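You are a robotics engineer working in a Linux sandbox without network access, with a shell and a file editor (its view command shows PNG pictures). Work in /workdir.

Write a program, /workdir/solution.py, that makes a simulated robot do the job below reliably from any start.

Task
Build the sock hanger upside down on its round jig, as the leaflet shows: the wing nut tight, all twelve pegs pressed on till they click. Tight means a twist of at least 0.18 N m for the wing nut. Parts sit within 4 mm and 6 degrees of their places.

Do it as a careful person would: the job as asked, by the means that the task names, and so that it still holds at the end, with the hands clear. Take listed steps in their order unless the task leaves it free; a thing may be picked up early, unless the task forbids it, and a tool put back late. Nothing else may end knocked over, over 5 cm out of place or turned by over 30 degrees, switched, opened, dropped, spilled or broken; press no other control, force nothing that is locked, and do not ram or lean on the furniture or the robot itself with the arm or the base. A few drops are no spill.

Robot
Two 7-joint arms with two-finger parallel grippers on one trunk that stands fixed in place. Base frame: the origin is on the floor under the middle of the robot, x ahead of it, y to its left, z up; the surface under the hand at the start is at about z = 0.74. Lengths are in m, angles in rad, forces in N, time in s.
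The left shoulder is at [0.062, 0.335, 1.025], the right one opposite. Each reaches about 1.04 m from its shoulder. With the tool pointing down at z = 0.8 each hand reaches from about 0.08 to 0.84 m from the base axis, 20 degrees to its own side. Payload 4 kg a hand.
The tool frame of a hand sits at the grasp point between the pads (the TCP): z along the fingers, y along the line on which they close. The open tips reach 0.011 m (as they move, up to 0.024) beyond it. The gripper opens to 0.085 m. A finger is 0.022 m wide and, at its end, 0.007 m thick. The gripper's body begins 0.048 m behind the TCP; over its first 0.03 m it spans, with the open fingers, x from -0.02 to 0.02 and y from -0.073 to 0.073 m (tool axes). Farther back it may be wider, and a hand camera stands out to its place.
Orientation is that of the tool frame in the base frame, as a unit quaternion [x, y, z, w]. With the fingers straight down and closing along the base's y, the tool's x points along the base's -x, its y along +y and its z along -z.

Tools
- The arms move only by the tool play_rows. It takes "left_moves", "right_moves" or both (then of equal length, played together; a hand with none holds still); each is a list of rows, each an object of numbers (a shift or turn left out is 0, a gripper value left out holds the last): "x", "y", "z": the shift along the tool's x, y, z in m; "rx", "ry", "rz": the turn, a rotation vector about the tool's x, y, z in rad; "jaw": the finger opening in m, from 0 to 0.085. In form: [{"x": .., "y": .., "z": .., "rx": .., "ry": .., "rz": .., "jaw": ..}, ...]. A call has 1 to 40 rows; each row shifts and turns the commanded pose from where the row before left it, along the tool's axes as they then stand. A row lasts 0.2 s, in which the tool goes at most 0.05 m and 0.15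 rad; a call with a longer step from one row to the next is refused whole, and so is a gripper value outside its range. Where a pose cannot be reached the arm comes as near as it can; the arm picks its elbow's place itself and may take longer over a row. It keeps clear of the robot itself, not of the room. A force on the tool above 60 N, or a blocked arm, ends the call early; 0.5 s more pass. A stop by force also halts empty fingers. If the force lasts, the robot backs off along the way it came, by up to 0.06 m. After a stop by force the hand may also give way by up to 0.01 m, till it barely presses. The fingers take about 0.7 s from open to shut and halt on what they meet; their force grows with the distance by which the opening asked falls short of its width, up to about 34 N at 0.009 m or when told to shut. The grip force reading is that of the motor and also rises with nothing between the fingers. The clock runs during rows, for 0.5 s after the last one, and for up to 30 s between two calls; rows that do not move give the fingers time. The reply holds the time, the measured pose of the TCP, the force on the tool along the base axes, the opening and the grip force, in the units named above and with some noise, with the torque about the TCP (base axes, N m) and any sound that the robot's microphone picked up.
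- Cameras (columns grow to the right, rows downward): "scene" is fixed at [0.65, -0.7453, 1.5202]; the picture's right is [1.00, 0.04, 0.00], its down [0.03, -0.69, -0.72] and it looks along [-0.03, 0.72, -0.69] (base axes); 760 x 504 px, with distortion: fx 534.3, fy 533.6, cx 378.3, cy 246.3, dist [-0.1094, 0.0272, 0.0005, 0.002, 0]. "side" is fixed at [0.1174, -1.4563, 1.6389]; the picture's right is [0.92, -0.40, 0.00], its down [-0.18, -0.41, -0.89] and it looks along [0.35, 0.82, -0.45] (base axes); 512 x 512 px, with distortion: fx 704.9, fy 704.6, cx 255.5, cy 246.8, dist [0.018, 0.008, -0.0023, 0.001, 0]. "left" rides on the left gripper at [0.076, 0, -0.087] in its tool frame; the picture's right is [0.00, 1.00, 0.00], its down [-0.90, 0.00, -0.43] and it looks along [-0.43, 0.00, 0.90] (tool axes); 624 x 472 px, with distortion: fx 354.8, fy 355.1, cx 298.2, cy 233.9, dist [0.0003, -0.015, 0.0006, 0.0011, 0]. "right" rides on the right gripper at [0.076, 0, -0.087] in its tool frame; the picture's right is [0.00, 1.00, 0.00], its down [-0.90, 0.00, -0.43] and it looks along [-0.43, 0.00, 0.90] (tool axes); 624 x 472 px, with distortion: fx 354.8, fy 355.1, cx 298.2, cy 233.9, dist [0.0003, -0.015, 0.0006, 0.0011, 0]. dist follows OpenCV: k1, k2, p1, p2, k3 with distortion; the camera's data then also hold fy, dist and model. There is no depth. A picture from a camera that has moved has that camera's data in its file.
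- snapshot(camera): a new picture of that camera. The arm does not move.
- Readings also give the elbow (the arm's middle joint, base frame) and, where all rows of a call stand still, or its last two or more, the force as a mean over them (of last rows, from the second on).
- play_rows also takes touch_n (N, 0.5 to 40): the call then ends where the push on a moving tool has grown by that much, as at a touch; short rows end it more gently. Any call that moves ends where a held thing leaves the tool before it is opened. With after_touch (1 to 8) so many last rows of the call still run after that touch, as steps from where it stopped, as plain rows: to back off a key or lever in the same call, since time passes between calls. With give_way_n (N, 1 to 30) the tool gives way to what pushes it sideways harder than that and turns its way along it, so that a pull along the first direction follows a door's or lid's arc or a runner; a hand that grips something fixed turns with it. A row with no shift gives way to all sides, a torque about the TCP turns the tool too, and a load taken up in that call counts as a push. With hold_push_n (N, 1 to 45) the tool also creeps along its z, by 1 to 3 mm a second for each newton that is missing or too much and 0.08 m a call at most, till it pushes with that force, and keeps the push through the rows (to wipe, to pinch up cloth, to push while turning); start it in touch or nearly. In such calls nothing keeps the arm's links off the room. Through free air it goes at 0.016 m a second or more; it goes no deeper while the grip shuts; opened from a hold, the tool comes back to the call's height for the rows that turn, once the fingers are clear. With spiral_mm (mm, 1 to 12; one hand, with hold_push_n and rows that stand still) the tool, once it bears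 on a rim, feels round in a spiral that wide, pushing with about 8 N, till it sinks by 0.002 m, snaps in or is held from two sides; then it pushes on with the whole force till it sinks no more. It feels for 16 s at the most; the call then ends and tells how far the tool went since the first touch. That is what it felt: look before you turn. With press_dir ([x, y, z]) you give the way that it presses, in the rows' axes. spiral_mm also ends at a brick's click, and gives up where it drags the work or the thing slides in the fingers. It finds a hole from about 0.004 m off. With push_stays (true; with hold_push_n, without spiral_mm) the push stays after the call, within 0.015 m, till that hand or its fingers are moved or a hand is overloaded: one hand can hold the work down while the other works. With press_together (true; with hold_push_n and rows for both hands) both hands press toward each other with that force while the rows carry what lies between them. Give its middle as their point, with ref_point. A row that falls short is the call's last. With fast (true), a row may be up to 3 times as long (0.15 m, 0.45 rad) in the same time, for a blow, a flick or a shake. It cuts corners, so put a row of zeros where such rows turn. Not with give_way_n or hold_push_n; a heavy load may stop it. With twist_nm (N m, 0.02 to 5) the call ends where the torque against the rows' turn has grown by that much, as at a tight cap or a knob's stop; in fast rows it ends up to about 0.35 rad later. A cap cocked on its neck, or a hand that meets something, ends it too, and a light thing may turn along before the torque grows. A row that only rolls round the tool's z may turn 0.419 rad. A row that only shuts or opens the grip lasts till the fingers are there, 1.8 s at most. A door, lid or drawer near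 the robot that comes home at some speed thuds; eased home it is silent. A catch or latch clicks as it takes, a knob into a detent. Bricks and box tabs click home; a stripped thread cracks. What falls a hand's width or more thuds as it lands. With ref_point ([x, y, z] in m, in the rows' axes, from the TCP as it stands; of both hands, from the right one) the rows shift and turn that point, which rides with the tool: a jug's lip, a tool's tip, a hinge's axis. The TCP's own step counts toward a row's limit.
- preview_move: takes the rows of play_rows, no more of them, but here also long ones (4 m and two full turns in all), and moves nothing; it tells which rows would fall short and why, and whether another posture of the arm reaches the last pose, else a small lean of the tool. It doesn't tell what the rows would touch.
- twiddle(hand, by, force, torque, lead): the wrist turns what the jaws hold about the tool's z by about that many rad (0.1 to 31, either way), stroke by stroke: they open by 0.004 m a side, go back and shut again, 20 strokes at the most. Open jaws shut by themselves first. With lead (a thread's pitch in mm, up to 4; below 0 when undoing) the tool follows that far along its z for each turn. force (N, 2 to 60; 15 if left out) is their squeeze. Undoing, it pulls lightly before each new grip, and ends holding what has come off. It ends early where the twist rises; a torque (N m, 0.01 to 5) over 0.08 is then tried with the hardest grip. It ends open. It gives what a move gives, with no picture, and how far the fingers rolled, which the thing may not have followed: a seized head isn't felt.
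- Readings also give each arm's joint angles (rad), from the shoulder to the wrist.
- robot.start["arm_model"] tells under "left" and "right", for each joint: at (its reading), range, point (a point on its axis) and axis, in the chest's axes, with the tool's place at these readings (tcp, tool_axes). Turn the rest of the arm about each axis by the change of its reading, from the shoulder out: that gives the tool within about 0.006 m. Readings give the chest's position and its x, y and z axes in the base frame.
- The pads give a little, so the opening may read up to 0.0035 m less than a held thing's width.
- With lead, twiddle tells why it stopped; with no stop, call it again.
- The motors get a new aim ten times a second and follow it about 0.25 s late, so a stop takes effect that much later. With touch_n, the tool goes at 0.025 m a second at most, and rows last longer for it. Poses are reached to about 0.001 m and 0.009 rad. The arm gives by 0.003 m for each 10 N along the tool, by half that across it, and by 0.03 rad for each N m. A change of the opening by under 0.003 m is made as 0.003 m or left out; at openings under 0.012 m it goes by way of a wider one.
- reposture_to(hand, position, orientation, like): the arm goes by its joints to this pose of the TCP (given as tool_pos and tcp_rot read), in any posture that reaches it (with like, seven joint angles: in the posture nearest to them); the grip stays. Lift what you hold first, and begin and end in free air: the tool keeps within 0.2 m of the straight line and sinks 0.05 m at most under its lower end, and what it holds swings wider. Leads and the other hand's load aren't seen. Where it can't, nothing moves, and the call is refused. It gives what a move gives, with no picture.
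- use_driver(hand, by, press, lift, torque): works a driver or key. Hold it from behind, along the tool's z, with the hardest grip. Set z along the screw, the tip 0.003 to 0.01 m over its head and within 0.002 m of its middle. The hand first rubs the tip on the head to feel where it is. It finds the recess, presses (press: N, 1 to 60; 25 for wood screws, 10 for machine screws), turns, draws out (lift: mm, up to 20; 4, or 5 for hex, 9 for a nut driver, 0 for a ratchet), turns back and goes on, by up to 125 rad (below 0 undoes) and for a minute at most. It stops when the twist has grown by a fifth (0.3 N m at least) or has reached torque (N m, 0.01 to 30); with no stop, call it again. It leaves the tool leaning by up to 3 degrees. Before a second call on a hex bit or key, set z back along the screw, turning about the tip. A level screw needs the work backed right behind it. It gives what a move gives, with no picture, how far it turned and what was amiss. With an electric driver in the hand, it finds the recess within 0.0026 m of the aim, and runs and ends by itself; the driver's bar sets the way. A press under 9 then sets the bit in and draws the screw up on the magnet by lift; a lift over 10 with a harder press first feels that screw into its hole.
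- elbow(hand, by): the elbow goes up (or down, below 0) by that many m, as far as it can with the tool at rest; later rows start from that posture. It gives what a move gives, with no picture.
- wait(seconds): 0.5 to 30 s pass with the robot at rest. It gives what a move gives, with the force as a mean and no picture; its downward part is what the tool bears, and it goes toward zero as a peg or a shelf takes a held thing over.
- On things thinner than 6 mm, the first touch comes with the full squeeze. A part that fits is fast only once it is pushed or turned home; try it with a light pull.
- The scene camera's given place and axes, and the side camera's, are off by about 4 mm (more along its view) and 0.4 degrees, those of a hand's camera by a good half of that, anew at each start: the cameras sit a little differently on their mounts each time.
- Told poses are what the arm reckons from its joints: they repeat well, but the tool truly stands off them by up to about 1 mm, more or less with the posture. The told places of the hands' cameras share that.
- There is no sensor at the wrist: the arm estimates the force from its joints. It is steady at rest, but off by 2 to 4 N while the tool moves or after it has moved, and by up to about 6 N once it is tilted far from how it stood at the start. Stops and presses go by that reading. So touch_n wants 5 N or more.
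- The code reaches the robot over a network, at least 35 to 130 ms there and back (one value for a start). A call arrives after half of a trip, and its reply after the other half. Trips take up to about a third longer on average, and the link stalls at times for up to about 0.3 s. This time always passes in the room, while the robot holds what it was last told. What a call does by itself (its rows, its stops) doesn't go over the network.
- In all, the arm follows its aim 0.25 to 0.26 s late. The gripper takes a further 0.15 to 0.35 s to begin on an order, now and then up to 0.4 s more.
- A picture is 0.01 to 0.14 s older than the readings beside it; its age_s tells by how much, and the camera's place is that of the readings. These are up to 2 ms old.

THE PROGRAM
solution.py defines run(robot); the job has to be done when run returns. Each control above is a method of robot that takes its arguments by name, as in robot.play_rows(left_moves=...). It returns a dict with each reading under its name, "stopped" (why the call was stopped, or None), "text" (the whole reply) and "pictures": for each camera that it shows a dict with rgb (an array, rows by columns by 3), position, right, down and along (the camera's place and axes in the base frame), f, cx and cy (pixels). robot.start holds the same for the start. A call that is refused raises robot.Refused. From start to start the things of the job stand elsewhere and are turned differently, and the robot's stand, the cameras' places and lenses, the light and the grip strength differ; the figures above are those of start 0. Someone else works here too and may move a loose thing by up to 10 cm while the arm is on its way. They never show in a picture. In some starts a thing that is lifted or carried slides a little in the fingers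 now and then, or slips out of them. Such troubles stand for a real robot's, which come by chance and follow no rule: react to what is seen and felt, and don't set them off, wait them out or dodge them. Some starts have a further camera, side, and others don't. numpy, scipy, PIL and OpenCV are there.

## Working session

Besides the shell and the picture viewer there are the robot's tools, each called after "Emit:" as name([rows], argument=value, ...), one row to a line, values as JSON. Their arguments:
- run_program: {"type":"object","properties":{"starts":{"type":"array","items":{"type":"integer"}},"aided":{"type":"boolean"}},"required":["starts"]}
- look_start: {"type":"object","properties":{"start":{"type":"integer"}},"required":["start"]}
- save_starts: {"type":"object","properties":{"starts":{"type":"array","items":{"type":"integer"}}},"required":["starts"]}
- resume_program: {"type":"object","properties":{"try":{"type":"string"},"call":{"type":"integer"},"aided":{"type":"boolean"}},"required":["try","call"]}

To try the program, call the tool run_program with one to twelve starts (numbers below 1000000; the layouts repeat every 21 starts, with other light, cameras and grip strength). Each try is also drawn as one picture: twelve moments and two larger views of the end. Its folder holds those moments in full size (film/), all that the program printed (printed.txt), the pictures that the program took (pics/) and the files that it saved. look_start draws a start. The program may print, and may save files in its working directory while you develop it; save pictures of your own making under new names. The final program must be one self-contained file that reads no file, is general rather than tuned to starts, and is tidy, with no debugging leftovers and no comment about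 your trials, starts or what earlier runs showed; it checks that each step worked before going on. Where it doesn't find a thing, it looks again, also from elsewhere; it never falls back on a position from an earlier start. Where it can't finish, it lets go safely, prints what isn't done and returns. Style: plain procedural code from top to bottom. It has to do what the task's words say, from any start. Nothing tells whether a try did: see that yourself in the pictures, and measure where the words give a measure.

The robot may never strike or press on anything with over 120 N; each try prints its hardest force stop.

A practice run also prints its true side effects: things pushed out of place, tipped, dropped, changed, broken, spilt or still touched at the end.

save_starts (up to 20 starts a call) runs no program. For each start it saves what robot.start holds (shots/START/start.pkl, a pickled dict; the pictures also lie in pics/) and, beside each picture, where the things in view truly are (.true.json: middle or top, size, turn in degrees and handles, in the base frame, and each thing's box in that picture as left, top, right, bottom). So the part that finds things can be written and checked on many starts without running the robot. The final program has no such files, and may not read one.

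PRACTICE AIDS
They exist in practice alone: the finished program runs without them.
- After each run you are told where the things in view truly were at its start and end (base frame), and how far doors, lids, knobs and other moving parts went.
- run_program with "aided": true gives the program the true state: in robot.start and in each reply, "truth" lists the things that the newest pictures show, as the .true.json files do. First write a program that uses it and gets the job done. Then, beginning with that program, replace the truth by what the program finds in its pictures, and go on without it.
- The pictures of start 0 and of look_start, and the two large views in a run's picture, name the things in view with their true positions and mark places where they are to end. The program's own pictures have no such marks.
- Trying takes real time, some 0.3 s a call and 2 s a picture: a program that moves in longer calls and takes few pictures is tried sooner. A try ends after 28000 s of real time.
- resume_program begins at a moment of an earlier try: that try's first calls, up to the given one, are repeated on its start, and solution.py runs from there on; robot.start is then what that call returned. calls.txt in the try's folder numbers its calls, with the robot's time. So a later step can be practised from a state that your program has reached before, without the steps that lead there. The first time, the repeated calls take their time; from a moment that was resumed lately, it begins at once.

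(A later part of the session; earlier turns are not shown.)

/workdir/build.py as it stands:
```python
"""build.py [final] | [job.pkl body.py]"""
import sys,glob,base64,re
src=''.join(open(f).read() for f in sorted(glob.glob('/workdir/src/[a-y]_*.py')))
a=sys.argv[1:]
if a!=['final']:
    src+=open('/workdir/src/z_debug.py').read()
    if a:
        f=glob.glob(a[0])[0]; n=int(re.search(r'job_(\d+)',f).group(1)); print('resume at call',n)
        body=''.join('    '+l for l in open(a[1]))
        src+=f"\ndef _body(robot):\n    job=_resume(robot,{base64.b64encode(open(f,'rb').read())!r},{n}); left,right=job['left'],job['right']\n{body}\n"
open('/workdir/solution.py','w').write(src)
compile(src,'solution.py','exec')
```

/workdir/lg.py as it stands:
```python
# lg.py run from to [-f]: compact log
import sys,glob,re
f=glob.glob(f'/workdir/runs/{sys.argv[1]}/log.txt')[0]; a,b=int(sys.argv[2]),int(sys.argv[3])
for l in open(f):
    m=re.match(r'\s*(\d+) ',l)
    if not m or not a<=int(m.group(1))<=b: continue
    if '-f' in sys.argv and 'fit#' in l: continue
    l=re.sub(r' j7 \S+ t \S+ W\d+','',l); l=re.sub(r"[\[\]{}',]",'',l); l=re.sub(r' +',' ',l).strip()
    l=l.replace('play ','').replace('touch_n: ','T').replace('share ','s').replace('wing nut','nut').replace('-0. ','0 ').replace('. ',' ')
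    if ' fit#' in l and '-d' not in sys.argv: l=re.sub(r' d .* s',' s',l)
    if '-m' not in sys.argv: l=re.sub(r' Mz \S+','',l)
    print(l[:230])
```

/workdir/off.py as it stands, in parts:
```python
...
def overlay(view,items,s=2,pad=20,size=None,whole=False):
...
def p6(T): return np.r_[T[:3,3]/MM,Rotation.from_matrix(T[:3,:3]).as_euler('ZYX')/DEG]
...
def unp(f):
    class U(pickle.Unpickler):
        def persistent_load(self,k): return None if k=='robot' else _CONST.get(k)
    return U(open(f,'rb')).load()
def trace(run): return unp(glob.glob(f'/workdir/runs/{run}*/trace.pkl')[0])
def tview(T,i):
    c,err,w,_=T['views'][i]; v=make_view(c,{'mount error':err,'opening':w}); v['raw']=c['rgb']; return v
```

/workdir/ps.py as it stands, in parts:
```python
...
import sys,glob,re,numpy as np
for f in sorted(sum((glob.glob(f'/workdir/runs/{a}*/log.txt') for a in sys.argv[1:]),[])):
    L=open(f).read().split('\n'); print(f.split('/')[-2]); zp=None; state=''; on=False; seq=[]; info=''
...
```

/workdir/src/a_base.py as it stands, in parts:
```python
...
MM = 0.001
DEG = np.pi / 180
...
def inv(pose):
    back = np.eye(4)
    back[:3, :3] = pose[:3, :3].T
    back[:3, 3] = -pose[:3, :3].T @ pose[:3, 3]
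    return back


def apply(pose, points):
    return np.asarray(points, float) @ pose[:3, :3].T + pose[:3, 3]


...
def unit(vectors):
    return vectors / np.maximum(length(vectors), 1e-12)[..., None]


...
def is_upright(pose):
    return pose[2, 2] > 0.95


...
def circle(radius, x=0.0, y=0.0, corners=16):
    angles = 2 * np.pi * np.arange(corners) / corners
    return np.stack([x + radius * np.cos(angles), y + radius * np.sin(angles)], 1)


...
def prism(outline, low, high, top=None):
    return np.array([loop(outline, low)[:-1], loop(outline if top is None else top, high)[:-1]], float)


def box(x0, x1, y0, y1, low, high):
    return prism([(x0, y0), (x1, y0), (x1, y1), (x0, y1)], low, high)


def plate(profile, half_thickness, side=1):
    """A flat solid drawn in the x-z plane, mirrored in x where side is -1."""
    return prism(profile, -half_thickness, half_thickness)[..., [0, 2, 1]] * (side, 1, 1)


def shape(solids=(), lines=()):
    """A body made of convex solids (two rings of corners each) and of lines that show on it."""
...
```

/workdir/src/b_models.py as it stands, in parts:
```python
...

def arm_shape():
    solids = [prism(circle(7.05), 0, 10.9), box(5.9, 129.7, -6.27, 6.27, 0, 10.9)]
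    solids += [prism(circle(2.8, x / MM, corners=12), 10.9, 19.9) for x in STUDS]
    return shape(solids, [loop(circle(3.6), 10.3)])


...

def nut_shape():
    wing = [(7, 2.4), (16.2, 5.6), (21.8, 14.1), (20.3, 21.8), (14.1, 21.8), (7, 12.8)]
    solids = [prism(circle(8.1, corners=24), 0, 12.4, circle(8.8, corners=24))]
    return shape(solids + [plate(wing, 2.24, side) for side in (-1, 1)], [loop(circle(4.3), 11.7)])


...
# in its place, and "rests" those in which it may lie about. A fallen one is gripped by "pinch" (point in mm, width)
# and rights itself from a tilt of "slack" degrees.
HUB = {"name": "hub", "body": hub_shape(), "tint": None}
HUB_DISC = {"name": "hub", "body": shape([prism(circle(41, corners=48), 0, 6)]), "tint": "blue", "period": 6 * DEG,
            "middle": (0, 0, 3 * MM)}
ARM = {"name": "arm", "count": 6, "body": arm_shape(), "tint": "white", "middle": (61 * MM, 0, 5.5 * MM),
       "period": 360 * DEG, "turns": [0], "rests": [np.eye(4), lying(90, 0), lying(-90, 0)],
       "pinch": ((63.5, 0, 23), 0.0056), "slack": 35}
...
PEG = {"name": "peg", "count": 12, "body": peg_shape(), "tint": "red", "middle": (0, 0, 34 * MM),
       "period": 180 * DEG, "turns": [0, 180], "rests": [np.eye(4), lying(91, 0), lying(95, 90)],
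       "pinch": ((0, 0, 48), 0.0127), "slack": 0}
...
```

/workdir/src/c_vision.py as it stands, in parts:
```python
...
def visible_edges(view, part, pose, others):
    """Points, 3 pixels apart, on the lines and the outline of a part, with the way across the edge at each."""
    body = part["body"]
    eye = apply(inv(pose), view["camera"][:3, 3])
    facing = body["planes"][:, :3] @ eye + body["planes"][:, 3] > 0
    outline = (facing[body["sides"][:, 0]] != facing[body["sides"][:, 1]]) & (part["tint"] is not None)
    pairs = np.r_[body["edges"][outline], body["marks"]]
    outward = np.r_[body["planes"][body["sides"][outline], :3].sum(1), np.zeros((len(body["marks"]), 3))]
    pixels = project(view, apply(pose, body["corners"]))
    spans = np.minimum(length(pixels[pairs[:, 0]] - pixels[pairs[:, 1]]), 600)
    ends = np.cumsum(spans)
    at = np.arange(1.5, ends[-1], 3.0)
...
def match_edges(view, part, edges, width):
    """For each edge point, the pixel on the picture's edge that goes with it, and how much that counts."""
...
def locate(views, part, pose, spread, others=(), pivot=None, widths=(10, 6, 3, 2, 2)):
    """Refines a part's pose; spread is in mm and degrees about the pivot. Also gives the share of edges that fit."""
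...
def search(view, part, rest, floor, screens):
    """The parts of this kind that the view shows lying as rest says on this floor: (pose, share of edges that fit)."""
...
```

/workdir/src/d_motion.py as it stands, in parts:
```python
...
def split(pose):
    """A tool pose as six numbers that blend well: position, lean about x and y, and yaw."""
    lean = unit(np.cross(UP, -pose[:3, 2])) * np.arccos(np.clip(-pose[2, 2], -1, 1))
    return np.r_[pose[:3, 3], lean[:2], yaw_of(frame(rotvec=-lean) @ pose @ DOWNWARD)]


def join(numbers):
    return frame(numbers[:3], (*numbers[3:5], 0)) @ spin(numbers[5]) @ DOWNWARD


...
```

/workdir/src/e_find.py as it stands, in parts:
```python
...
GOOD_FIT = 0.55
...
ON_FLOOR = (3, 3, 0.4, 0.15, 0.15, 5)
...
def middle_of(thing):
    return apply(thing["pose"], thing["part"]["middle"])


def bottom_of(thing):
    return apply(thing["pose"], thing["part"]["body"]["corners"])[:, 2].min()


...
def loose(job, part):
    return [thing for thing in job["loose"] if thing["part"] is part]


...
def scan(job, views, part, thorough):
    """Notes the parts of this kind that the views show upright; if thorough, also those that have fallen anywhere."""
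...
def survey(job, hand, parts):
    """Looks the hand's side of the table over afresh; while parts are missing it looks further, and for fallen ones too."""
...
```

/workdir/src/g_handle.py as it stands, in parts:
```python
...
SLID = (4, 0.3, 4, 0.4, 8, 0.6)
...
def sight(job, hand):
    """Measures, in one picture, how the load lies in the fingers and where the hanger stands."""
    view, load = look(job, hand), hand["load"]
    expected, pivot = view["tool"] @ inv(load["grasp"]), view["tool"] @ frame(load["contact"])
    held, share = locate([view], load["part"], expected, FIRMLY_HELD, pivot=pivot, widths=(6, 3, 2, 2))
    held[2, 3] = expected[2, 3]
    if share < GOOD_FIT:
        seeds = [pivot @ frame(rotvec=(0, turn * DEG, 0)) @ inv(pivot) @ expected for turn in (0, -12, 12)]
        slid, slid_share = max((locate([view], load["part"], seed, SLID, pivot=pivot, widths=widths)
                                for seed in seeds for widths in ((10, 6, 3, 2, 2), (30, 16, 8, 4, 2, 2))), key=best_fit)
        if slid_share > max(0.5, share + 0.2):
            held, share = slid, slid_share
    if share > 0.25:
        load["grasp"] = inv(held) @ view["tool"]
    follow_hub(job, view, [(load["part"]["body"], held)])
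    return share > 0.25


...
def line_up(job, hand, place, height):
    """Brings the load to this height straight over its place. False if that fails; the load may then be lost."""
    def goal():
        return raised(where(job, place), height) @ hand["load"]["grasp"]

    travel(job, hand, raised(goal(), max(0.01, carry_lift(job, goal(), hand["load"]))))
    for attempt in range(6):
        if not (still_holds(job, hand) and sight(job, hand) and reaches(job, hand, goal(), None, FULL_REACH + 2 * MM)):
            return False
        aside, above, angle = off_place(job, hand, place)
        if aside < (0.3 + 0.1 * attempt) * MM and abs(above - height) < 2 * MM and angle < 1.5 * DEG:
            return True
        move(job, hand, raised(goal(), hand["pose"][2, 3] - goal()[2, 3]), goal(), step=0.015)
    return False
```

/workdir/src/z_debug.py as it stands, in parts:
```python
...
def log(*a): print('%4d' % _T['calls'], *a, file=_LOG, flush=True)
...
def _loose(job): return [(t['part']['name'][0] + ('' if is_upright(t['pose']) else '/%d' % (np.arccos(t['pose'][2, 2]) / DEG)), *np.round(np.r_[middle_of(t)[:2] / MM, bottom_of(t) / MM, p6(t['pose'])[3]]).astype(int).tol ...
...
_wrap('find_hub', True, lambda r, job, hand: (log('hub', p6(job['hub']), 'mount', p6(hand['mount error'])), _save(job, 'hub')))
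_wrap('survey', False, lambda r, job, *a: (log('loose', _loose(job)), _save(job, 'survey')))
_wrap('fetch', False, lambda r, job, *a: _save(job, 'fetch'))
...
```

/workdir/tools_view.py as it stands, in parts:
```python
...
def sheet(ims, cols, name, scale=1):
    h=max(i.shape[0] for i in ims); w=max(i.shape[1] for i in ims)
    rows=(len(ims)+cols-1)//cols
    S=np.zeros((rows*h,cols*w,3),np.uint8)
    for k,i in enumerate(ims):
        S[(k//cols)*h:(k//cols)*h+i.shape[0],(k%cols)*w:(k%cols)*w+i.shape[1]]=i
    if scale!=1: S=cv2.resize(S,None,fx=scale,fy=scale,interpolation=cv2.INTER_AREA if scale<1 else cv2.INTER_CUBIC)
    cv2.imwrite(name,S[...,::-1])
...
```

```bash
cd /workdir && python - <<'EOF'
p='src/b_models.py'; s=open(p).read()
s=s.replace('''def arm_shape():
    solids = [prism(circle(7.05), 0, 10.9), box(5.9, 129.7, -6.27, 6.27, 0, 10.9)]''','''def arm_shape(low):
    solids = [prism(circle(7.05), low, 10.7), box(5.5, 129.7, -6.27, 6.27, low, 10.7)]''').replace("corners=12), 10.9, 19.9)","corners=12), 10.7, 19.9)")
s=s.replace('"body": arm_shape(), "tint": "white"','"body": arm_shape(0), "top": arm_shape(10), "tint": "white"')
s=s.replace('''# and rights itself from a tilt of "slack" degrees.
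''','''# and rights itself from a tilt of "slack" degrees. An arm's sides are in shade, so only its "top" stands out.
''')
open(p,'w').write(s)
p='src/c_vision.py'; s=open(p).read()
s=s.replace('''    body = part["body"]
    eye = apply(inv(pose)''','''    body = part["top"] if part is ARM and is_upright(pose) else part["body"]
    eye = apply(inv(pose)''')
open(p,'w').write(s)
EOF
cat > tmp/t14.py <<'EOF'
exec(open('/workdir/off.py').read())
ims=[]
for run in ['020_start%d'%s for s in (2,4,6,7,10)]+['022_start19']:
    T=trace(run); out=[]; prev=None
    for i,F in enumerate(T['fits']):
        if F['part'] is PEG and F['pivot'] is None: prev=1
        if F['part'] is not PEG or F['pivot'] is None or F['spread']==SLID or not prev: continue
        prev=None; v=tview(T,F['views'][0]); c=F['pivot'][:3,3]; z=unit(c-v['camera'][:3,3]); y=F['pivot'][:3,1]; y=unit(y-z*(y@z))
        piv=np.eye(4); piv[:3,:3]=np.c_[np.cross(y,z),y,z]; piv[:3,3]=c
        o,s=locate([v],PEG,F['pose'],(0.8,0.4,2.5,0.5,0.4,0.5),pivot=piv,widths=(8,5,3,2,2))
        d=p6(inv(piv)@o@inv(F['pose'])@piv); pitch=np.arccos(-v['tool'][2,2])/DEG
        out.append('p%d %.2f>%.2f x%.1f z%.1f r%.1f'%(round(pitch),F['share'],s,d[0],d[2],d[4]))
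        if run=='022_start19' and len(out) in (1,4,7): ims.append(overlay(v,[(PEG,o,[])],size=600,pad=15))
    print(run,' | '.join(out[:9]))
sheet(ims,3,'tmp/a.png')
EOF
python tmp/t14.py
```

```text
020_start2 p26 0.68>0.65 x-0.5 z-0.9 r-0.3 | p25 0.66>0.71 x-0.4 z-0.7 r-0.4 | p25 0.53>0.54 x0.3 z-0.2 r-0.3 | p15 0.74>0.73 x0.3 z0.3 r-0.1 | p15 0.72>0.73 x-0.5 z0.7 r-0.3 | p15 0.74>0.73 x-0.1 z1.2 r-0.4
020_start4 p26 0.63>0.71 x0.8 z-0.1 r-0.1 | p25 0.58>0.67 x-0.2 z-0.4 r-0.4 | p25 0.70>0.85 x0.8 z0.1 r-0.1
020_start6 p26 0.65>0.72 x-0.1 z-0.7 r-0.1 | p26 0.69>0.70 x-0.3 z0.0 r-0.1 | p25 0.65>0.35 x-0.6 z-0.7 r-0.2 | p15 0.72>0.71 x0.1 z0.4 r-0.0 | p15 0.57>0.68 x0.0 z0.2 r-0.3
020_start7 p26 0.26>0.48 x-0.3 z-0.2 r-0.1 | p25 0.53>0.42 x-0.1 z2.1 r0.0 | p25 0.51>0.84 x-0.1 z-0.6 r-0.1 | p15 0.67>0.67 x-0.7 z1.6 r-0.4 | p15 0.70>0.73 x-0.2 z0.7 r-0.1 | p15 0.72>0.74 x0.2 z1.9 r-0.4
020_start10 
022_start19 p25 0.67>0.78 x-0.3 z0.7 r-0.1 | p25 0.73>0.69 x0.2 z-0.9 r-0.2 | p25 0.74>0.61 x0.4 z-0.2 r-0.1 | p15 0.73>0.72 x-0.5 z1.0 r-0.1 | p15 0.72>0.74 x0.2 z0.7 r-0.3 | p15 0.74>0.72 x0.4 z0.6 r-0.4 | p32 0.56>0.56 x-0.5 z-1.6 r-0.1 | p32 0.40>0.60 x0.6 z-2.9 r0.2 | p32 0.61>0.62 x-0.0 z-0.4 r-0.4
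```

View /workdir/tmp/a.png

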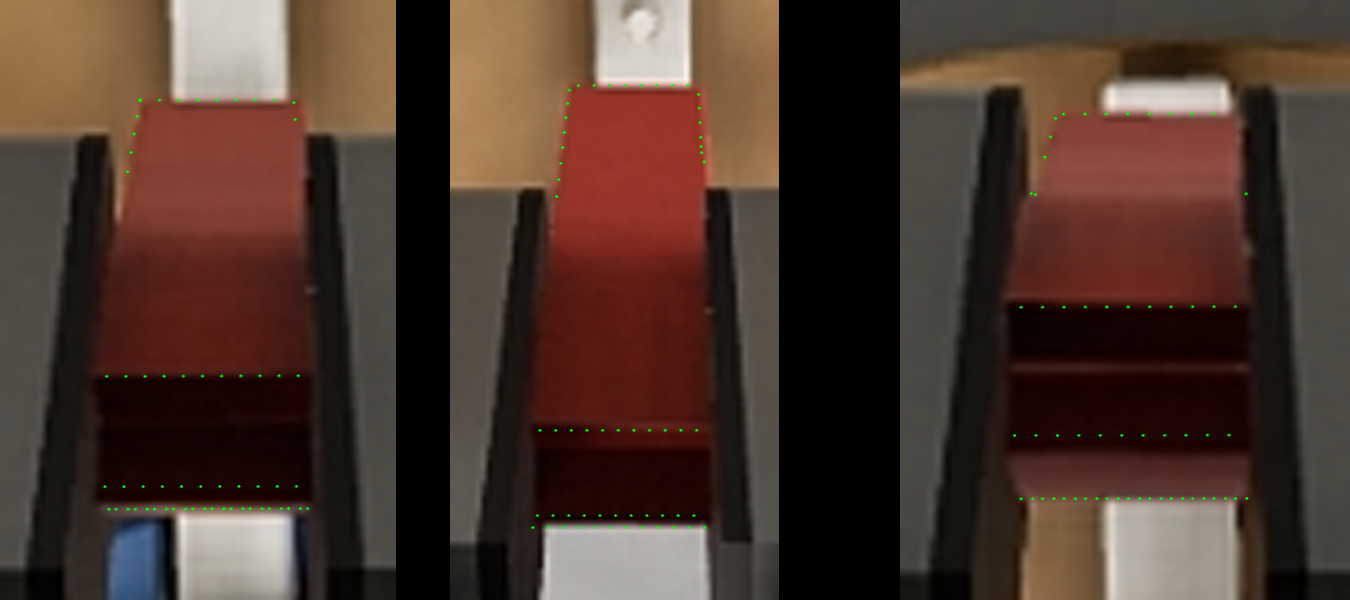

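```bash
cd /workdir && cat > tmp/t15.py <<'EOF'
exec(open('/workdir/off.py').read())
P0=dict(lip=3.1,lipz=67.3,jx=7.23,jz=55.3,tx=3.83,tz=66.7,lx=11.04,lz=12.6,th=5.68,wx=6.73)
def peg(P):
    solids = [prism(circle(6.63), 0, 10.5), box(-2, 2, -4.7, 4.7, 10.5, 38)]
    lever = [[(8.64, 12.3), (P['lx'], P['lz']), (P['wx'], 38.3), (2, 38.3)], [(0, 38.3), (P['wx'], 38.3), (P['jx'], P['jz']), (0, P['jz'])],
             [(0, P['jz']), (P['jx'], P['jz']), (P['tx'], P['tz']), (P['lip']-0.2, P['lipz']), (0, 64.3)]]
    lips = [[(side * P['lip'], -5.3, P['lipz']), (side * P['lip'], 5.3, P['lipz'])] for side in (-1, 1)]
    return dict(PEG,body=shape(solids + [plate(profile, P['th'], side) for profile in lever for side in (-1, 1)], lips))
D=[]
for run in ['020_start%d'%s for s in (2,4,6,7)]+['022_start19']:
    T=trace(run); prev=None
    for i,F in enumerate(T['fits']):
        if F['part'] is PEG and F['pivot'] is None and F['out'][2,3]<0.8 and F['share']>0.5: prev=1; D.append((0,tview(T,F['views'][0]),F['out'],F['others'],None))
        if F['part'] is not PEG or F['pivot'] is None or F['spread']==SLID or not prev: continue
        prev=None; v=tview(T,F['views'][0]); c=F['pivot'][:3,3]; z=unit(c-v['camera'][:3,3]); y=F['pivot'][:3,1]; y=unit(y-z*(y@z))
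        piv=np.eye(4); piv[:3,:3]=np.c_[np.cross(y,z),y,z]; piv[:3,3]=c; D.append((1,v,F['pose'],[],piv))
D=[d for i,d in enumerate(D) if d[0] or i%4==0]
def score(P,show=False):
    p=peg(P); S=[]
    for k,v,pose,o,piv in D:
        q,s=locate([v],p,pose,(0.8,0.4,1.0,0.5,0.4,0.5) if k else ON_FLOOR,o,pivot=piv,widths=(5,3,2))
        e=visible_edges(v,p,q,[(v['fingers'],v['tool'],False),*o]); t,w=match_edges(v,p,e,2); m=((t-e['where'])*e['normal']).sum(1)
        d=p6(inv(piv)@q@inv(pose)@piv) if k else np.zeros(6)
        S.append((k,np.mean(w*np.exp(-0.5*(m/0.7)**2)),s,d[0],d[2],d[4]))
    S=np.array(S)
    if show:
        for k in (0,1): print(k,(S[:,0]==k).sum(),S[S[:,0]==k,1:].mean(0),S[S[:,0]==k,1:].std(0),S[S[:,0]==k,2].min())
    return S[:,1].mean()
P=dict(P0); print(score(dict(P,lip=2.75),1)); best=score(P,1)
for step in (0.3,0.15):
    for k in P:
        for sg in (1,-1):
            imp=False
            while True:
                Q=dict(P); Q[k]=round(Q[k]+sg*step*(2 if k.endswith('z') else 1),2); s=score(Q)
                if s>best+0.001: P,best,imp=Q,s,True
                else: break
            if imp: break
    print(step,best,P,flush=True)
score(P,1)
EOF
timeout 570 python tmp/t15.py
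```

```text
0 16 [0.77 0.8  0.   0.   0.  ] [0.09 0.14 0.   0.   0.  ] 0.5846709314141157
1 32 [ 0.63  0.67 -0.07  0.02 -0.21] [0.08 0.1  0.39 0.26 0.17] 0.3702731591618151
0.6795820098091495
0 16 [0.74 0.79 0.   0.   0.  ] [0.06 0.14 0.   0.   0.  ] 0.5937936346535772
1 32 [ 0.75  0.78 -0.24 -0.03  0.03] [0.06 0.18 0.39 0.17 0.21] 0.41415250305550494
0.3 0.8055859078510172 {'lip': 3.1, 'lipz': 67.9, 'jx': 7.23, 'jz': 55.3, 'tx': 3.83, 'tz': 66.7, 'lx': 11.04, 'lz': 13.8, 'th': 5.68, 'wx': 7.63}
0.15 0.8146426774361633 {'lip': 3.1, 'lipz': 67.9, 'jx': 7.23, 'jz': 55.3, 'tx': 3.68, 'tz': 66.7, 'lx': 11.04, 'lz': 14.1, 'th': 5.83, 'wx': 7.48}
0 16 [0.77 0.78 0.   0.   0.  ] [0.05 0.14 0.   0.   0.  ] 0.5128192080360621
1 32 [ 0.83  0.86 -0.12 -0.12  0.03] [0.1  0.12 0.4  0.2  0.21] 0.568235445965196
```

```bash
cd /workdir && python - <<'EOF'
p='src/b_models.py'; s=open(p).read()
a=s.index('    lever = [[(8.64'); b=s.index('def nut_shape')
s=s[:a]+'''    lever = [[(8.6, 13.2), (11, 13.6), (7.4, 38.3), (2, 38.3)], [(0, 38.3), (7.4, 38.3), (7.2, 55.3), (0, 55.3)],
             [(0, 55.3), (7.2, 55.3), (3.7, 66.7), (2.9, 67.9), (0, 64.3)]]
    lips = [[(side * 3.1, -5.3, 67.9), (side * 3.1, 5.3, 67.9)] for side in (-1, 1)]
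    return shape(solids + [plate(profile, 5.8, side) for profile in lever for side in (-1, 1)], lips)


'''+s[b:]
open(p,'w').write(s)
p='src/g_handle.py'; s=open(p).read()
s=s.replace("    held[2, 3] = expected[2, 3]\n","").replace("max(0.5, share + 0.2)","max(GOOD_FIT, share + 0.2)")
s=s.replace("for attempt in range(6):","for attempt in range(7):").replace("(0.3 + 0.1 * attempt) * MM","(0.3 + 0.2 * attempt) * MM")
open(p,'w').write(s)
p='src/z_debug.py'; s=open(p).read()
s=s.replace("log('loose', _loose(job))","log('loose', [t for t in _loose(job) if t[0][0] in [p['name'][0] for p in a[1]]])")
open(p,'w').write(s)
EOF
cat > tmp/t16.py <<'EOF'
# t16.py run part thorough v0 [v0...]: rerun scan offline
exec(open('/workdir/off.py').read())
run=sys.argv[1]; T=trace(run); part=globals()[sys.argv[2]]; ids=[int(a) for a in sys.argv[4:]]
c=T['views'][ids[0]][3]; f=[f for f in sorted(glob.glob(f'runs/{run}/job_*survey.pkl')) if int(f.split('job_')[1][:4])>=c][0]; job=unp(f)
job['loose']=[t for t in job['loose'] if t['part'] is not part]; ims=[]
for i,th in zip(ids,sys.argv[3]):
    t0=time.time(); vs=[tview(T,i),tview(T,i+1)]; scan(job,vs,part,th=='1')
    print(i,'%.0fs'%(time.time()-t0),'; '.join('%d %d %.1f t%d y%d s%.2f'%(*(middle_of(t)[:2]/MM),bottom_of(t)/MM,np.arccos(t['pose'][2,2])/DEG,p6(t['pose'])[3],t['share']) for t in loose(job,part)))
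    ims+=[overlay(v,[(part,t['pose'],[]) for t in loose(job,part)],s=1,whole=True) for v in vs]
sheet(ims[-4:],2,'tmp/a.png')
EOF
python tmp/t16.py 022_start19 ARM 001 5 7 9;python tmp/t16.py 022_start19 PEG 001 66 68 66
```

```text
5 4s 729 304 740.4 t0 y82 s0.97; 529 201 740.4 t0 y101 s0.97; 690 239 740.4 t0 y90 s0.93; 586 318 740.4 t0 y92 s0.91; 641 287 740.4 t0 y89 s0.85
7 4s 729 304 740.4 t0 y82 s0.97; 529 201 740.4 t0 y101 s0.97; 690 239 740.4 t0 y90 s0.93; 586 318 740.4 t0 y92 s0.94; 641 287 740.4 t0 y89 s0.92; 834 275 740.4 t0 y109 s0.76
9 43s 729 304 740.4 t0 y82 s0.97; 529 201 740.4 t0 y101 s0.97; 690 239 740.4 t0 y90 s0.93; 586 318 740.4 t0 y92 s0.94; 641 287 740.4 t0 y89 s0.92; 834 275 740.4 t0 y109 s0.76
66 6s 664 -217 750.9 t0 y88 s0.99; 665 -361 750.9 t0 y-89 s0.91; 555 -361 750.9 t0 y90 s0.88; 610 -218 750.9 t0 y-92 s0.82; 555 -266 750.9 t0 y-89 s0.94; 665 -313 750.9 t0 y89 s0.93; 610 -361 750.9 t0 y88 s0.92; 610 -313 750.9 t0 y90 s0.91; 555 -218 750.9 t0 y-89 s0.91; 555 -314 750.9 t0 y-89 s0.89; 664 -265 750.9 t0 y89 s0.88; 610 -265 750.9 t0 y89 s0.86
68 5s 664 -217 750.9 t0 y88 s0.99; 555 -361 750.9 t0 y90 s0.88; 555 -266 750.9 t0 y-89 s0.94; 555 -218 750.9 t0 y-89 s0.91; 555 -314 750.9 t0 y-89 s0.89; 665 -314 750.9 t0 y91 s0.95; 665 -266 750.9 t0 y89 s0.93; 610 -314 750.9 t0 y91 s0.93; 610 -362 750.9 t0 y90 s0.92; 665 -361 750.9 t0 y89 s0.95; 610 -218 750.9 t0 y-88 s0.90; 610 -266 750.9 t0 y-89 s0.89
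66 10s 664 -217 750.9 t0 y88 s0.99; 555 -361 750.9 t0 y90 s0.88; 555 -266 750.9 t0 y-89 s0.94; 555 -218 750.9 t0 y-89 s0.91; 555 -314 750.9 t0 y-89 s0.89; 665 -314 750.9 t0 y91 s0.95; 665 -266 750.9 t0 y89 s0.93; 610 -314 750.9 t0 y91 s0.93; 610 -362 750.9 t0 y90 s0.92; 665 -361 750.9 t0 y89 s0.95; 610 -218 750.9 t0 y-88 s0.90; 610 -266 750.9 t0 y-89 s0.89
```

```bash
cd /workdir && python build.py && cat > sm.py <<'EOF'
# sm.py RUN: one-paragraph summary per start
import sys,glob,re,numpy as np
for f in sorted(sum((glob.glob(f'/workdir/runs/{a}*/log.txt') for a in sys.argv[1:]),[])):
    L=open(f).read().split('\n'); ev=[]; npress=0; snaps=0; ok=0; skew=''; last=''; W=''; pre=''
    for i,l in enumerate(L):
        c=l[:4].strip()
        if re.search(r'> (pick_up|put_down|line_up|press_on|drag|let_go)',l): last=l.split('> ')[1].replace(' right','').replace(' left','')
        if '> note_loss' in l: ev.append(f'LOSS@{c}({last})')
        if '> give_back' in l: ev.append(f'back@{c}')
        if '> put_down' in l: ev.append(f'put@{c}:{l.split()[-1]}')
        if '> drag' in l: ev.append(f'drag@{c}')
        if 'lined False' in l: ev.append(f'unlined@{c}')
        if 'in place False' in l: ev.append(f'NOTIN@{c}')
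        if 'in place True' in l: ok+=1
        if ' scan ' in l and 'True' in l and not (ev and ev[-1].startswith('hunt')): ev.append(f'hunt@{c}')
        if 'pressed' in l:
            npress+=1; snaps+='snap' in l
            if 'snap' not in l: ev.append(f'nosnap@{c}:'+l.split(']')[1].strip())
        if 'heard' in l and 'snap' not in l and 'play' in l: ev.append(f'heard@{c}:'+l.split('heard')[1][:16].strip(":' ]"))
        if 'above 60' in l or 'blocked' in l: ev.append(f'STOP@{c}')
        if 'Traceback' in l: ev.append('CRASH '+L[-3][:100]+L[-2][:100])
        if ' hub v' in l: skew=l.split('] [')[1].split(']')[0]
        if '> straighten' in l: pre=skew
        if '> fill' in l and pre and '>' not in pre: pre+=' > '+skew
        m=re.search(r' W(\d+)',l); W=m.group(1) if m else W
    print(f.split('/')[-2],f'W{W} ok{ok} snaps{snaps}/{npress} skew',re.sub(' +',' ',pre),'|',' '.join(ev[:40]))
EOF
python sm.py 022
```

```text
022_start19 W1452 ok19 snaps12/12 skew -0. 0.2 0.2 0.2 1.2 1.8 > 0.3 0.2 0.4 0.5 0.8 0.9 | hunt@24 back@55 put@55:arm LOSS@81(pick_up arm ) put@168:arm drag@197 LOSS@203(drag cover) drag@211 LOSS@217(drag cover) put@252:nut unlined@519 back@519 put@519:peg unlined@623 back@623 put@623:peg
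```

Emit:
run_program(starts=[4,5,10,2,3,6])

```text
start 4: the program ran to its end; ended at 1069 s after 589 calls; force stops 0; side effects: none; picture: runs/023_start4/film.png
truly, at the start (base frame, m): hanger arm middle [0.539, 0.296, 0.75], turned 90.0 degrees; hanger arm middle [0.589, 0.294, 0.75], turned 85.0 degrees; hanger arm middle [0.636, 0.302, 0.75], turned 85.0 degrees; hanger arm middle [0.687, 0.317, 0.75], turned 89.0 degrees; hanger arm middle [0.73, 0.326, 0.75], turned 85.0 degrees; hanger arm middle [0.811, 0.302, 0.75], turned 72.0 degrees; hub cover middle [0.82, -0.169, 0.744], turned -90.0 degrees; hanger peg middle [0.555, -0.218, 0.784], turned -90.0 degrees; hanger peg middle [0.555, -0.266, 0.784], turned -90.0 degrees; hanger peg middle [0.555, -0.314, 0.784], turned -90.0 degrees; hanger peg middle [0.555, -0.362, 0.784], turned -90.0 degrees; hanger peg middle [0.61, -0.218, 0.784], turned -90.0 degrees; hanger peg middle [0.61, -0.266, 0.784], turned -90.0 degrees; hanger peg middle [0.61, -0.314, 0.784], turned -90.0 degrees; hanger peg middle [0.61, -0.362, 0.784], turned -90.0 degrees; hanger peg middle [0.665, -0.218, 0.784], turned -90.0 degrees
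truly, at the end (base frame, m): hanger arm middle [0.614, -0.04, 0.833], turned -150.0 degrees; hanger arm middle [0.757, 0.042, 0.833], turned 29.0 degrees; hanger arm middle [0.756, -0.04, 0.833], turned -30.0 degrees; hanger arm middle [0.687, -0.08, 0.833], turned -88.0 degrees; hanger arm middle [0.685, 0.083, 0.833], turned 90.0 degrees; hanger arm middle [0.615, 0.042, 0.833], turned 150.0 degrees; hub cover middle [0.686, 0.001, 0.838], turned -123.0 degrees; hanger peg middle [0.685, 0.085, 0.868], turned 91.0 degrees; hanger peg middle [0.613, -0.04, 0.868], turned -149.0 degrees; hanger peg middle [0.685, 0.137, 0.868], turned 90.0 degrees; hanger peg middle [0.568, -0.067, 0.868], turned -150.0 degrees; hanger peg middle [0.758, -0.041, 0.868], turned 150.0 degrees; hanger peg middle [0.613, 0.043, 0.868], turned 151.0 degrees; hanger peg middle [0.803, -0.066, 0.868], turned 150.0 degrees; hanger peg middle [0.568, 0.07, 0.868], turned -30.0 degrees; hanger peg middle [0.759, 0.043, 0.869], turned -150.0 degrees

start 5: the program ran to its end; ended at 985 s after 562 calls; force stops 0; side effects: none; picture: runs/023_start5/film.png
truly, at the start (base frame, m): hanger arm middle [0.526, 0.302, 0.75], turned 80.0 degrees; hanger arm middle [0.59, 0.331, 0.75], turned 93.0 degrees; hanger arm middle [0.637, 0.245, 0.75], turned 86.0 degrees; hanger arm middle [0.684, 0.295, 0.75], turned 93.0 degrees; hanger arm middle [0.743, 0.271, 0.75], turned 89.0 degrees; hanger arm middle [0.841, 0.308, 0.75], turned 90.0 degrees; hub cover middle [0.763, -0.203, 0.744], turned -103.0 degrees; hanger peg middle [0.555, -0.218, 0.784], turned -90.0 degrees; hanger peg middle [0.555, -0.266, 0.784], turned -90.0 degrees; hanger peg middle [0.555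, -0.314, 0.784], turned -90.0 degrees; hanger peg middle [0.555, -0.362, 0.784], turned -90.0 degrees; hanger peg middle [0.61, -0.218, 0.784], turned -90.0 degrees; hanger peg middle [0.61, -0.266, 0.784], turned -90.0 degrees; hanger peg middle [0.61, -0.314, 0.784], turned -90.0 degrees; hanger peg middle [0.61, -0.362, 0.784], turned -90.0 degrees; hanger peg middle [0.665, -0.218, 0.784], turned -90.0 degrees
truly, at the end (base frame, m): hanger arm middle [0.758, 0.039, 0.833], turned 29.0 degrees; hanger arm middle [0.684, -0.082, 0.833], turned -92.0 degrees; hanger arm middle [0.687, 0.081, 0.833], turned 89.0 degrees; hanger arm middle [0.756, -0.042, 0.833], turned -31.0 degrees; hanger arm middle [0.614, -0.041, 0.833], turned -150.0 degrees; hanger arm middle [0.616, 0.043, 0.833], turned 148.0 degrees; hub cover middle [0.686, 0.0, 0.838], turned -16.0 degrees; hanger peg middle [0.758, -0.043, 0.868], turned 150.0 degrees; hanger peg middle [0.613, -0.041, 0.868], turned -150.0 degrees; hanger peg middle [0.687, 0.136, 0.868], turned 91.0 degrees; hanger peg middle [0.569, -0.067, 0.868], turned 30.0 degrees; hanger peg middle [0.687, 0.083, 0.868], turned 90.0 degrees; hanger peg middle [0.684, -0.084, 0.868], turned 88.0 degrees; hanger peg middle [0.803, -0.07, 0.868], turned -32.0 degrees; hanger peg middle [0.57, 0.072, 0.868], turned -32.0 degrees; hanger peg middle [0.76, 0.041, 0.869], turned -151.0 degrees
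loss 390;

start 10: the program ran to its end; ended at 1532 s after 620 calls; force stops 0; side effects: none; picture: runs/023_start10/film.png
truly, at the start (base frame, m): hanger arm middle [0.512, 0.281, 0.75], turned 97.0 degrees; hanger arm middle [0.584, 0.262, 0.75], turned 81.0 degrees; hanger arm middle [0.637, 0.308, 0.75], turned 94.0 degrees; hanger arm middle [0.685, 0.314, 0.75], turned 87.0 degrees; hanger arm middle [0.811, 0.203, 0.75], turned 88.0 degrees; hanger arm middle [0.752, 0.328, 0.75], turned 92.0 degrees; hub cover middle [0.846, -0.107, 0.744], turned -73.0 degrees; hanger peg middle [0.555, -0.218, 0.784], turned -90.0 degrees; hanger peg middle [0.555, -0.266, 0.784], turned -90.0 degrees; hanger peg middle [0.555, -0.314, 0.784], turned -90.0 degrees; hanger peg middle [0.555, -0.362, 0.784], turned -90.0 degrees; hanger peg middle [0.61, -0.218, 0.784], turned -90.0 degrees; hanger peg middle [0.61, -0.266, 0.784], turned -90.0 degrees; hanger peg middle [0.61, -0.314, 0.784], turned -90.0 degrees; hanger peg middle [0.61, -0.362, 0.784], turned -90.0 degrees; hanger peg middle [0.665, -0.218, 0.784], turned -90.0 degrees
truly, at the end (base frame, m): hanger arm middle [0.686, 0.081, 0.832], turned 90.0 degrees; hanger arm middle [0.757, -0.041, 0.832], turned -30.0 degrees; hanger arm middle [0.757, 0.041, 0.832], turned 31.0 degrees; hanger arm middle [0.686, -0.083, 0.832], turned -90.0 degrees; hanger arm middle [0.614, 0.039, 0.832], turned 151.0 degrees; hanger arm middle [0.616, -0.043, 0.832], turned -149.0 degrees; hub cover middle [0.686, 0.0, 0.838], turned -102.0 degrees; hanger peg middle [0.555, -0.218, 0.784], turned -90.0 degrees; hanger peg middle [0.555, -0.266, 0.784], turned -90.0 degrees; hanger peg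 middle [0.555, -0.314, 0.784], turned -90.0 degrees; hanger peg middle [0.555, -0.362, 0.784], turned -90.0 degrees; hanger peg middle [0.61, -0.218, 0.784], turned -90.0 degrees; hanger peg middle [0.61, -0.266, 0.784], turned -90.0 degrees; hanger peg middle [0.61, -0.314, 0.784], turned -90.0 degrees; hanger peg middle [0.61, -0.362, 0.784], turned -90.0 degrees; hanger peg middle [0.665, -0.218, 0.784], turned -90.0 degrees
loss 113; loss 167; loss 199; loss 217; loss 235; loss 249; loss 263; loss 277; loss 291; loss 305; loss 319; loss 333; loss 351; loss 365; loss 379; loss 393; loss 433; loss 447; loss 461; loss 475; loss 493; loss 507; loss 521; loss 535; loss 549; loss 563; loss 577; loss 591; loss 605; loss 619; Stopped, because no further wing nut was found where it can be picked up. Not fitted: 1 x wing nut, 12 x peg.

start 2: the program ran to its end; ended at 1101 s after 607 calls; force stops 0; side effects: none; picture: runs/023_start2/film.png
truly, at the start (base frame, m): hanger arm middle [0.518, 0.228, 0.75], turned 86.0 degrees; hanger arm middle [0.573, 0.322, 0.75], turned 78.0 degrees; hanger arm middle [0.628, 0.229, 0.75], turned 94.0 degrees; hanger arm middle [0.68, 0.275, 0.75], turned 96.0 degrees; hanger arm middle [0.812, 0.186, 0.75], turned 87.0 degrees; hanger arm middle [0.754, 0.213, 0.75], turned 88.0 degrees; hub cover middle [0.838, -0.168, 0.744], turned -75.0 degrees; hanger peg middle [0.555, -0.218, 0.784], turned -90.0 degrees; hanger peg middle [0.555, -0.266, 0.784], turned -90.0 degrees; hanger peg middle [0.555, -0.314, 0.784], turned -90.0 degrees; hanger peg middle [0.555, -0.362, 0.784], turned -90.0 degrees; hanger peg middle [0.61, -0.218, 0.784], turned -90.0 degrees; hanger peg middle [0.61, -0.266, 0.784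], turned -90.0 degrees; hanger peg middle [0.61, -0.314, 0.784], turned -90.0 degrees; hanger peg middle [0.61, -0.362, 0.784], turned -90.0 degrees; hanger peg middle [0.665, -0.218, 0.784], turned -90.0 degrees
truly, at the end (base frame, m): hanger arm middle [0.756, -0.041, 0.833], turned -31.0 degrees; hanger arm middle [0.684, -0.08, 0.833], turned -91.0 degrees; hanger arm middle [0.758, 0.04, 0.833], turned 28.0 degrees; hanger arm middle [0.688, 0.084, 0.833], turned 89.0 degrees; hanger arm middle [0.616, 0.044, 0.833], turned 148.0 degrees; hanger arm middle [0.614, -0.037, 0.833], turned -151.0 degrees; hub cover middle [0.685, 0.001, 0.838], turned -113.0 degrees; hanger peg middle [0.757, -0.042, 0.868], turned -32.0 degrees; hanger peg middle [0.612, -0.038, 0.868], turned -152.0 degrees; hanger peg middle [0.689, 0.137, 0.868], turned -90.0 degrees; hanger peg middle [0.567, -0.063, 0.868], turned 29.0 degrees; hanger peg middle [0.688, 0.086, 0.868], turned -90.0 degrees; hanger peg middle [0.684, -0.082, 0.868], turned 88.0 degrees; hanger peg middle [0.807, 0.066, 0.869], turned 28.0 degrees; hanger peg middle [0.57, 0.073, 0.868], turned -31.0 degrees; hanger peg middle [0.76, 0.041, 0.868], turned 27.0 degrees
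loss 22;

start 3: the program ran to its end; ended at 1061 s after 578 calls; force stops 0; side effects: none; picture: runs/023_start3/film.png
truly, at the start (base frame, m): hanger arm middle [0.515, 0.312, 0.75], turned 90.0 degrees; hanger arm middle [0.568, 0.305, 0.75], turned 83.0 degrees; hanger arm middle [0.616, 0.309, 0.75], turned 89.0 degrees; hanger arm middle [0.67, 0.318, 0.75], turned 83.0 degrees; hanger arm middle [0.831, 0.271, 0.75], turned 105.0 degrees; hanger arm middle [0.745, 0.285, 0.75], turned 70.0 degrees; hub cover middle [0.737, -0.178, 0.744], turned -65.0 degrees; hanger peg middle [0.555, -0.218, 0.784], turned -90.0 degrees; hanger peg middle [0.555, -0.266, 0.784], turned -90.0 degrees; hanger peg middle [0.555, -0.314, 0.784], turned -90.0 degrees; hanger peg middle [0.555, -0.362, 0.784], turned -90.0 degrees; hanger peg middle [0.61, -0.218, 0.784], turned -90.0 degrees; hanger peg middle [0.61, -0.266, 0.784], turned -90.0 degrees; hanger peg middle [0.61, -0.314, 0.784], turned -90.0 degrees; hanger peg middle [0.61, -0.362, 0.784], turned -90.0 degrees; hanger peg middle [0.665, -0.218, 0.784], turned -90.0 degrees
truly, at the end (base frame, m): hanger arm middle [0.613, -0.036, 0.833], turned -153.0 degrees; hanger arm middle [0.688, 0.083, 0.833], turned 88.0 degrees; hanger arm middle [0.758, 0.04, 0.833], turned 27.0 degrees; hanger arm middle [0.682, -0.08, 0.833], turned -93.0 degrees; hanger arm middle [0.616, 0.045, 0.833], turned 148.0 degrees; hanger arm middle [0.755, -0.042, 0.833], turned -32.0 degrees; hub cover middle [0.685, 0.001, 0.838], turned -130.0 degrees; hanger peg middle [0.756, -0.043, 0.868], turned 147.0 degrees; hanger peg middle [0.611, -0.037, 0.868], turned -153.0 degrees; hanger peg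 middle [0.8, -0.071, 0.868], turned -34.0 degrees; hanger peg middle [0.564, -0.061, 0.868], turned 27.0 degrees; hanger peg middle [0.688, 0.085, 0.868], turned -92.0 degrees; hanger peg middle [0.682, -0.082, 0.868], turned 87.0 degrees; hanger peg middle [0.807, 0.064, 0.869], turned 28.0 degrees; hanger peg middle [0.679, -0.134, 0.868], turned 87.0 degrees; hanger peg middle [0.76, 0.041, 0.868], turned 27.0 degrees
loss 488;

start 6: the program ran to its end; ended at 1128 s after 601 calls; force stops 0; side effects: none; picture: runs/023_start6/film.png
truly, at the start (base frame, m): hanger arm middle [0.54, 0.313, 0.75], turned 89.0 degrees; hanger arm middle [0.584, 0.286, 0.75], turned 91.0 degrees; hanger arm middle [0.627, 0.301, 0.75], turned 86.0 degrees; hanger arm middle [0.684, 0.302, 0.75], turned 94.0 degrees; hanger arm middle [0.825, 0.249, 0.75], turned 97.0 degrees; hanger arm middle [0.744, 0.207, 0.75], turned 91.0 degrees; hub cover middle [0.782, -0.238, 0.744], turned -96.0 degrees; hanger peg middle [0.555, -0.218, 0.784], turned -90.0 degrees; hanger peg middle [0.555, -0.266, 0.784], turned -90.0 degrees; hanger peg middle [0.555, -0.314, 0.784], turned -90.0 degrees; hanger peg middle [0.555, -0.362, 0.784], turned -90.0 degrees; hanger peg middle [0.61, -0.218, 0.784], turned -90.0 degrees; hanger peg middle [0.61, -0.266, 0.784], turned -90.0 degrees; hanger peg middle [0.61, -0.314, 0.784], turned -90.0 degrees; hanger peg middle [0.61, -0.362, 0.784], turned -90.0 degrees; hanger peg middle [0.665, -0.218, 0.784], turned -90.0 degrees
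truly, at the end (base frame, m): hanger arm middle [0.612, -0.038, 0.833], turned -153.0 degrees; hanger arm middle [0.758, 0.037, 0.833], turned 27.0 degrees; hanger arm middle [0.68, -0.082, 0.833], turned -93.0 degrees; hanger arm middle [0.754, -0.045, 0.833], turned -33.0 degrees; hanger arm middle [0.617, 0.045, 0.833], turned 146.0 degrees; hanger arm middle [0.689, 0.081, 0.833], turned 87.0 degrees; hub cover middle [0.685, 0.0, 0.838], turned -43.0 degrees; hanger peg middle [0.755, -0.046, 0.868], turned 147.0 degrees; hanger peg middle [0.61, -0.038, 0.868], turned -153.0 degrees; hanger peg middle [0.799, -0.074, 0.869], turned -33.0 degrees; hanger peg middle [0.564, -0.063, 0.868], turned 28.0 degrees; hanger peg middle [0.689, 0.083, 0.868], turned -92.0 degrees; hanger peg middle [0.68, -0.084, 0.868], turned 87.0 degrees; hanger peg middle [0.692, 0.135, 0.868], turned -92.0 degrees; hanger peg middle [0.677, -0.136, 0.868], turned 86.0 degrees; hanger peg middle [0.76, 0.038, 0.868], turned -152.0 degrees
loss 406; loss 531;
```

```bash
cd /workdir; python sm.py 023 | cut -c1-420; grep -h "loose" runs/023_start10/log.txt | sed -n '2,9p' | cut -c1-330 | sed -E "s/[][(),']//g"; python lg.py 023_start5 380 400 -f | cut -c1-190; grep -h loose runs/023_start{5,3,6}/log.txt | tail -n +3| sed -E "s/[][(),']//g" | awk '$1>380' | cut -c1-260
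```

```text
023_start10 W1451 ok7 snaps0/0 skew  | LOSS@113(pick_up arm ) put@130:arm drag@161 LOSS@167(drag cover) drag@193 LOSS@199(drag wing nut) hunt@211 drag@211 LOSS@217(drag wing nut) hunt@229 drag@229 LOSS@235(drag wing nut) hunt@247 drag@247 LOSS@249(drag wing nut) hunt@261 drag@261 LOSS@263(drag wing nut) hunt@275 drag@275 LOSS@277(drag wing nut) hunt@289 drag@289 LOSS@291(drag wing nut) hunt@303 drag@303 LOSS@305(drag
023_start2 W1475 ok19 snaps12/12 skew 3.1 2.3 3.2 2.3 2.8 3.7 > 1.2 1. 1.6 0.8 1.3 1.1 | LOSS@22(pick_up arm ) put@105:arm put@136:arm unlined@476 back@476 put@476:peg
023_start3 W1513 ok19 snaps12/13 skew  1.7 -0.1 -2.2 -0.7 -1.8 -1.2 > -1.9 -1.6 -2.9 -2.4 -3. -2.2 | put@119:arm put@177:nut nosnap@437:6.4 unlined@439 back@439 put@439:peg LOSS@488(pick_up peg )
023_start4 W1527 ok19 snaps12/12 skew 3.7 3.3 2.1 2.7 2.3 1.7 > 1.2 2.4 2.8 1.3 1. 1.1 | put@115:arm put@167:nut
023_start5 W1429 ok19 snaps12/13 skew  1. 1.6 0.9 1.6 -0.7 0.2 > 0.8 1.3 0.8 1.2 -0.1 0.2 | put@111:arm heard@390:thud LOSS@390(pick_up peg ) nosnap@487:8.5
023_start6 W1491 ok19 snaps12/12 skew 3.6 4.3 4.4 3.4 3.9 4.5 > 1.6 2. 2.5 0.8 1.1 0.3 | put@115:arm put@167:nut LOSS@406(pick_up peg ) LOSS@531(pick_up peg )
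 123 loose a 810 201 741 90 0.67
 161 loose p 558 -267 751 -90 0.9 p 558 -315 751 91 0.89 p 558 -219 751 -89 0.88 p 668 -219 751 88 0.81 p 557 -363 751 -92 0.73 p 613 -362 751 89 0.93 p 613 -219 751 -88 0.92 p 668 -363 751 89 0.86 p 613 -315 751 91 0.85 p 668 -315 7
 175 loose c 846 -162 741 -4 0.92
 211 loose w/85 712 -223 739 -39 0.67
 229 loose w/85 714 -225 738 -40 0.66
 247 loose w/82 714 -227 739 -41 0.63
 261 loose w/82 714 -229 742 -42 0.66
 275 loose w/82 714 -228 740 -42 0.6
380 r 4 683.1 -87 903 -92.9 -15 0.3 F -0.2 0.7 2.5 w 12.1
380 pressed 2.5 0.9 0.9 0.8 heard: snap
380 > let_go right
381 r 1 682.6 -87 902.1 -92.9 -15 0.3 F 0.4 0.9 -0.4 w 28.1
382 r 3 682.4 -95 931.7 -92.9 -15 0.3 F 1.1 0.9 -0.4 w 28.1
382 > is_in_place right peg
383 hub v99 686.4 -1 87.7 0.9 1.2 0.7 0.7 -0.2 -0.7 s 67419285
383 in place True
383 > fetch right
383 > pick_up right peg
384 r 11 556.6 -282.7 867.7 -90.2 -15.1 -0.4 F 0.2 1.1 -0.7 w 28.1
386 r 3 555.7 -279.2 852.7 -91.2 -15.1 -0.2 F -0.6 0.6 -1.3 w 28.1
387 r 3 555.8 -270.4 823.2 -91.5 -14.8 0.1 F 0.4 1.8 -0.2 w 28.1 T14
388 r 3 555.8 -270.5 820.2 -91.5 -14.8 0.1 F -0.7 1.4 0.2 w 28.1
389 r 1 555.8 -270.5 820.3 -91.5 -14.8 0.1 F -0.6 1.4 0.3 w 12.1
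390 r 11 555.4 -270.3 977.9 -91.5 -15.3 0.1 F -0.5 0.5 -0.8 w 0.0 stopped in row 10 (right hand): the held thing left the tool; the commanded pose is now the measured one heard: thud
390 > note_loss
390 > let_go right
391 r 1 555.7 -270.3 978.1 -91.5 -15.3 0 F -0.9 0.5 -0.8 w 28.1
392 r 3 555.2 -278.2 1007.1 -91.5 -15.3 0 F 1.0 0.9 0.6 w 28.1
392 > survey right
393 r 17 545.9 -286.5 974.8 -175 -16.1 0.1 F -0.1 1.4 -0.5 w 85.1
395 r 7 557.2 -368.8 961.4 -174.6 -16.4 -20.2 F 0.4 0.9 -0.3 w 85.1
396 scan v101 peg False missing 0 W930
397 r 9 723.1 -269 962.3 -174.9 -23.8 0.1 F -0.1 1.2 -0.3 w 85.1
399 r 8 737.3 -351.2 951.5 -174.4 -24.1 -19.8 F 0.5 1.5 -0.6 w 85.1
400 scan v103 peg False missing 0 W939
400 loose (p 558 -267 751 -90 0.94) (p 667 -315 751 -91 0.87) (p 557 -315 751 89 0.73) (p 557 -363 751 87 0.71) (p 612 -363 751 90 0.86) (p 612 -315 751 90 0.85) (p 667 -363 751 -90 0.85)
400 > pick_up right peg
 400 loose p 558 -267 751 -90 0.94 p 667 -315 751 -91 0.87 p 557 -315 751 89 0.73 p 557 -363 751 87 0.71 p 612 -363 751 90 0.86 p 612 -315 751 90 0.85 p 667 -363 751 -90 0.85
 496 loose p 556 -362 751 88 0.79 p 556 -315 751 91 0.76 p 612 -362 751 91 0.85 p 667 -362 751 89 0.82
 414 loose p 555 -265 750 -89 0.9 p 555 -361 750 90 0.79 p 555 -313 750 92 0.84 p 666 -266 750 90 0.93 p 611 -361 750 91 0.92 p 611 -266 750 90 0.9 p 666 -314 750 92 0.88 p 666 -361 750 -90 0.94 p 611 -314 750 -89 0.85
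 539 loose p 555 -361 750 89 0.75 p 611 -361 750 92 0.93 p 666 -361 750 89 0.93
```

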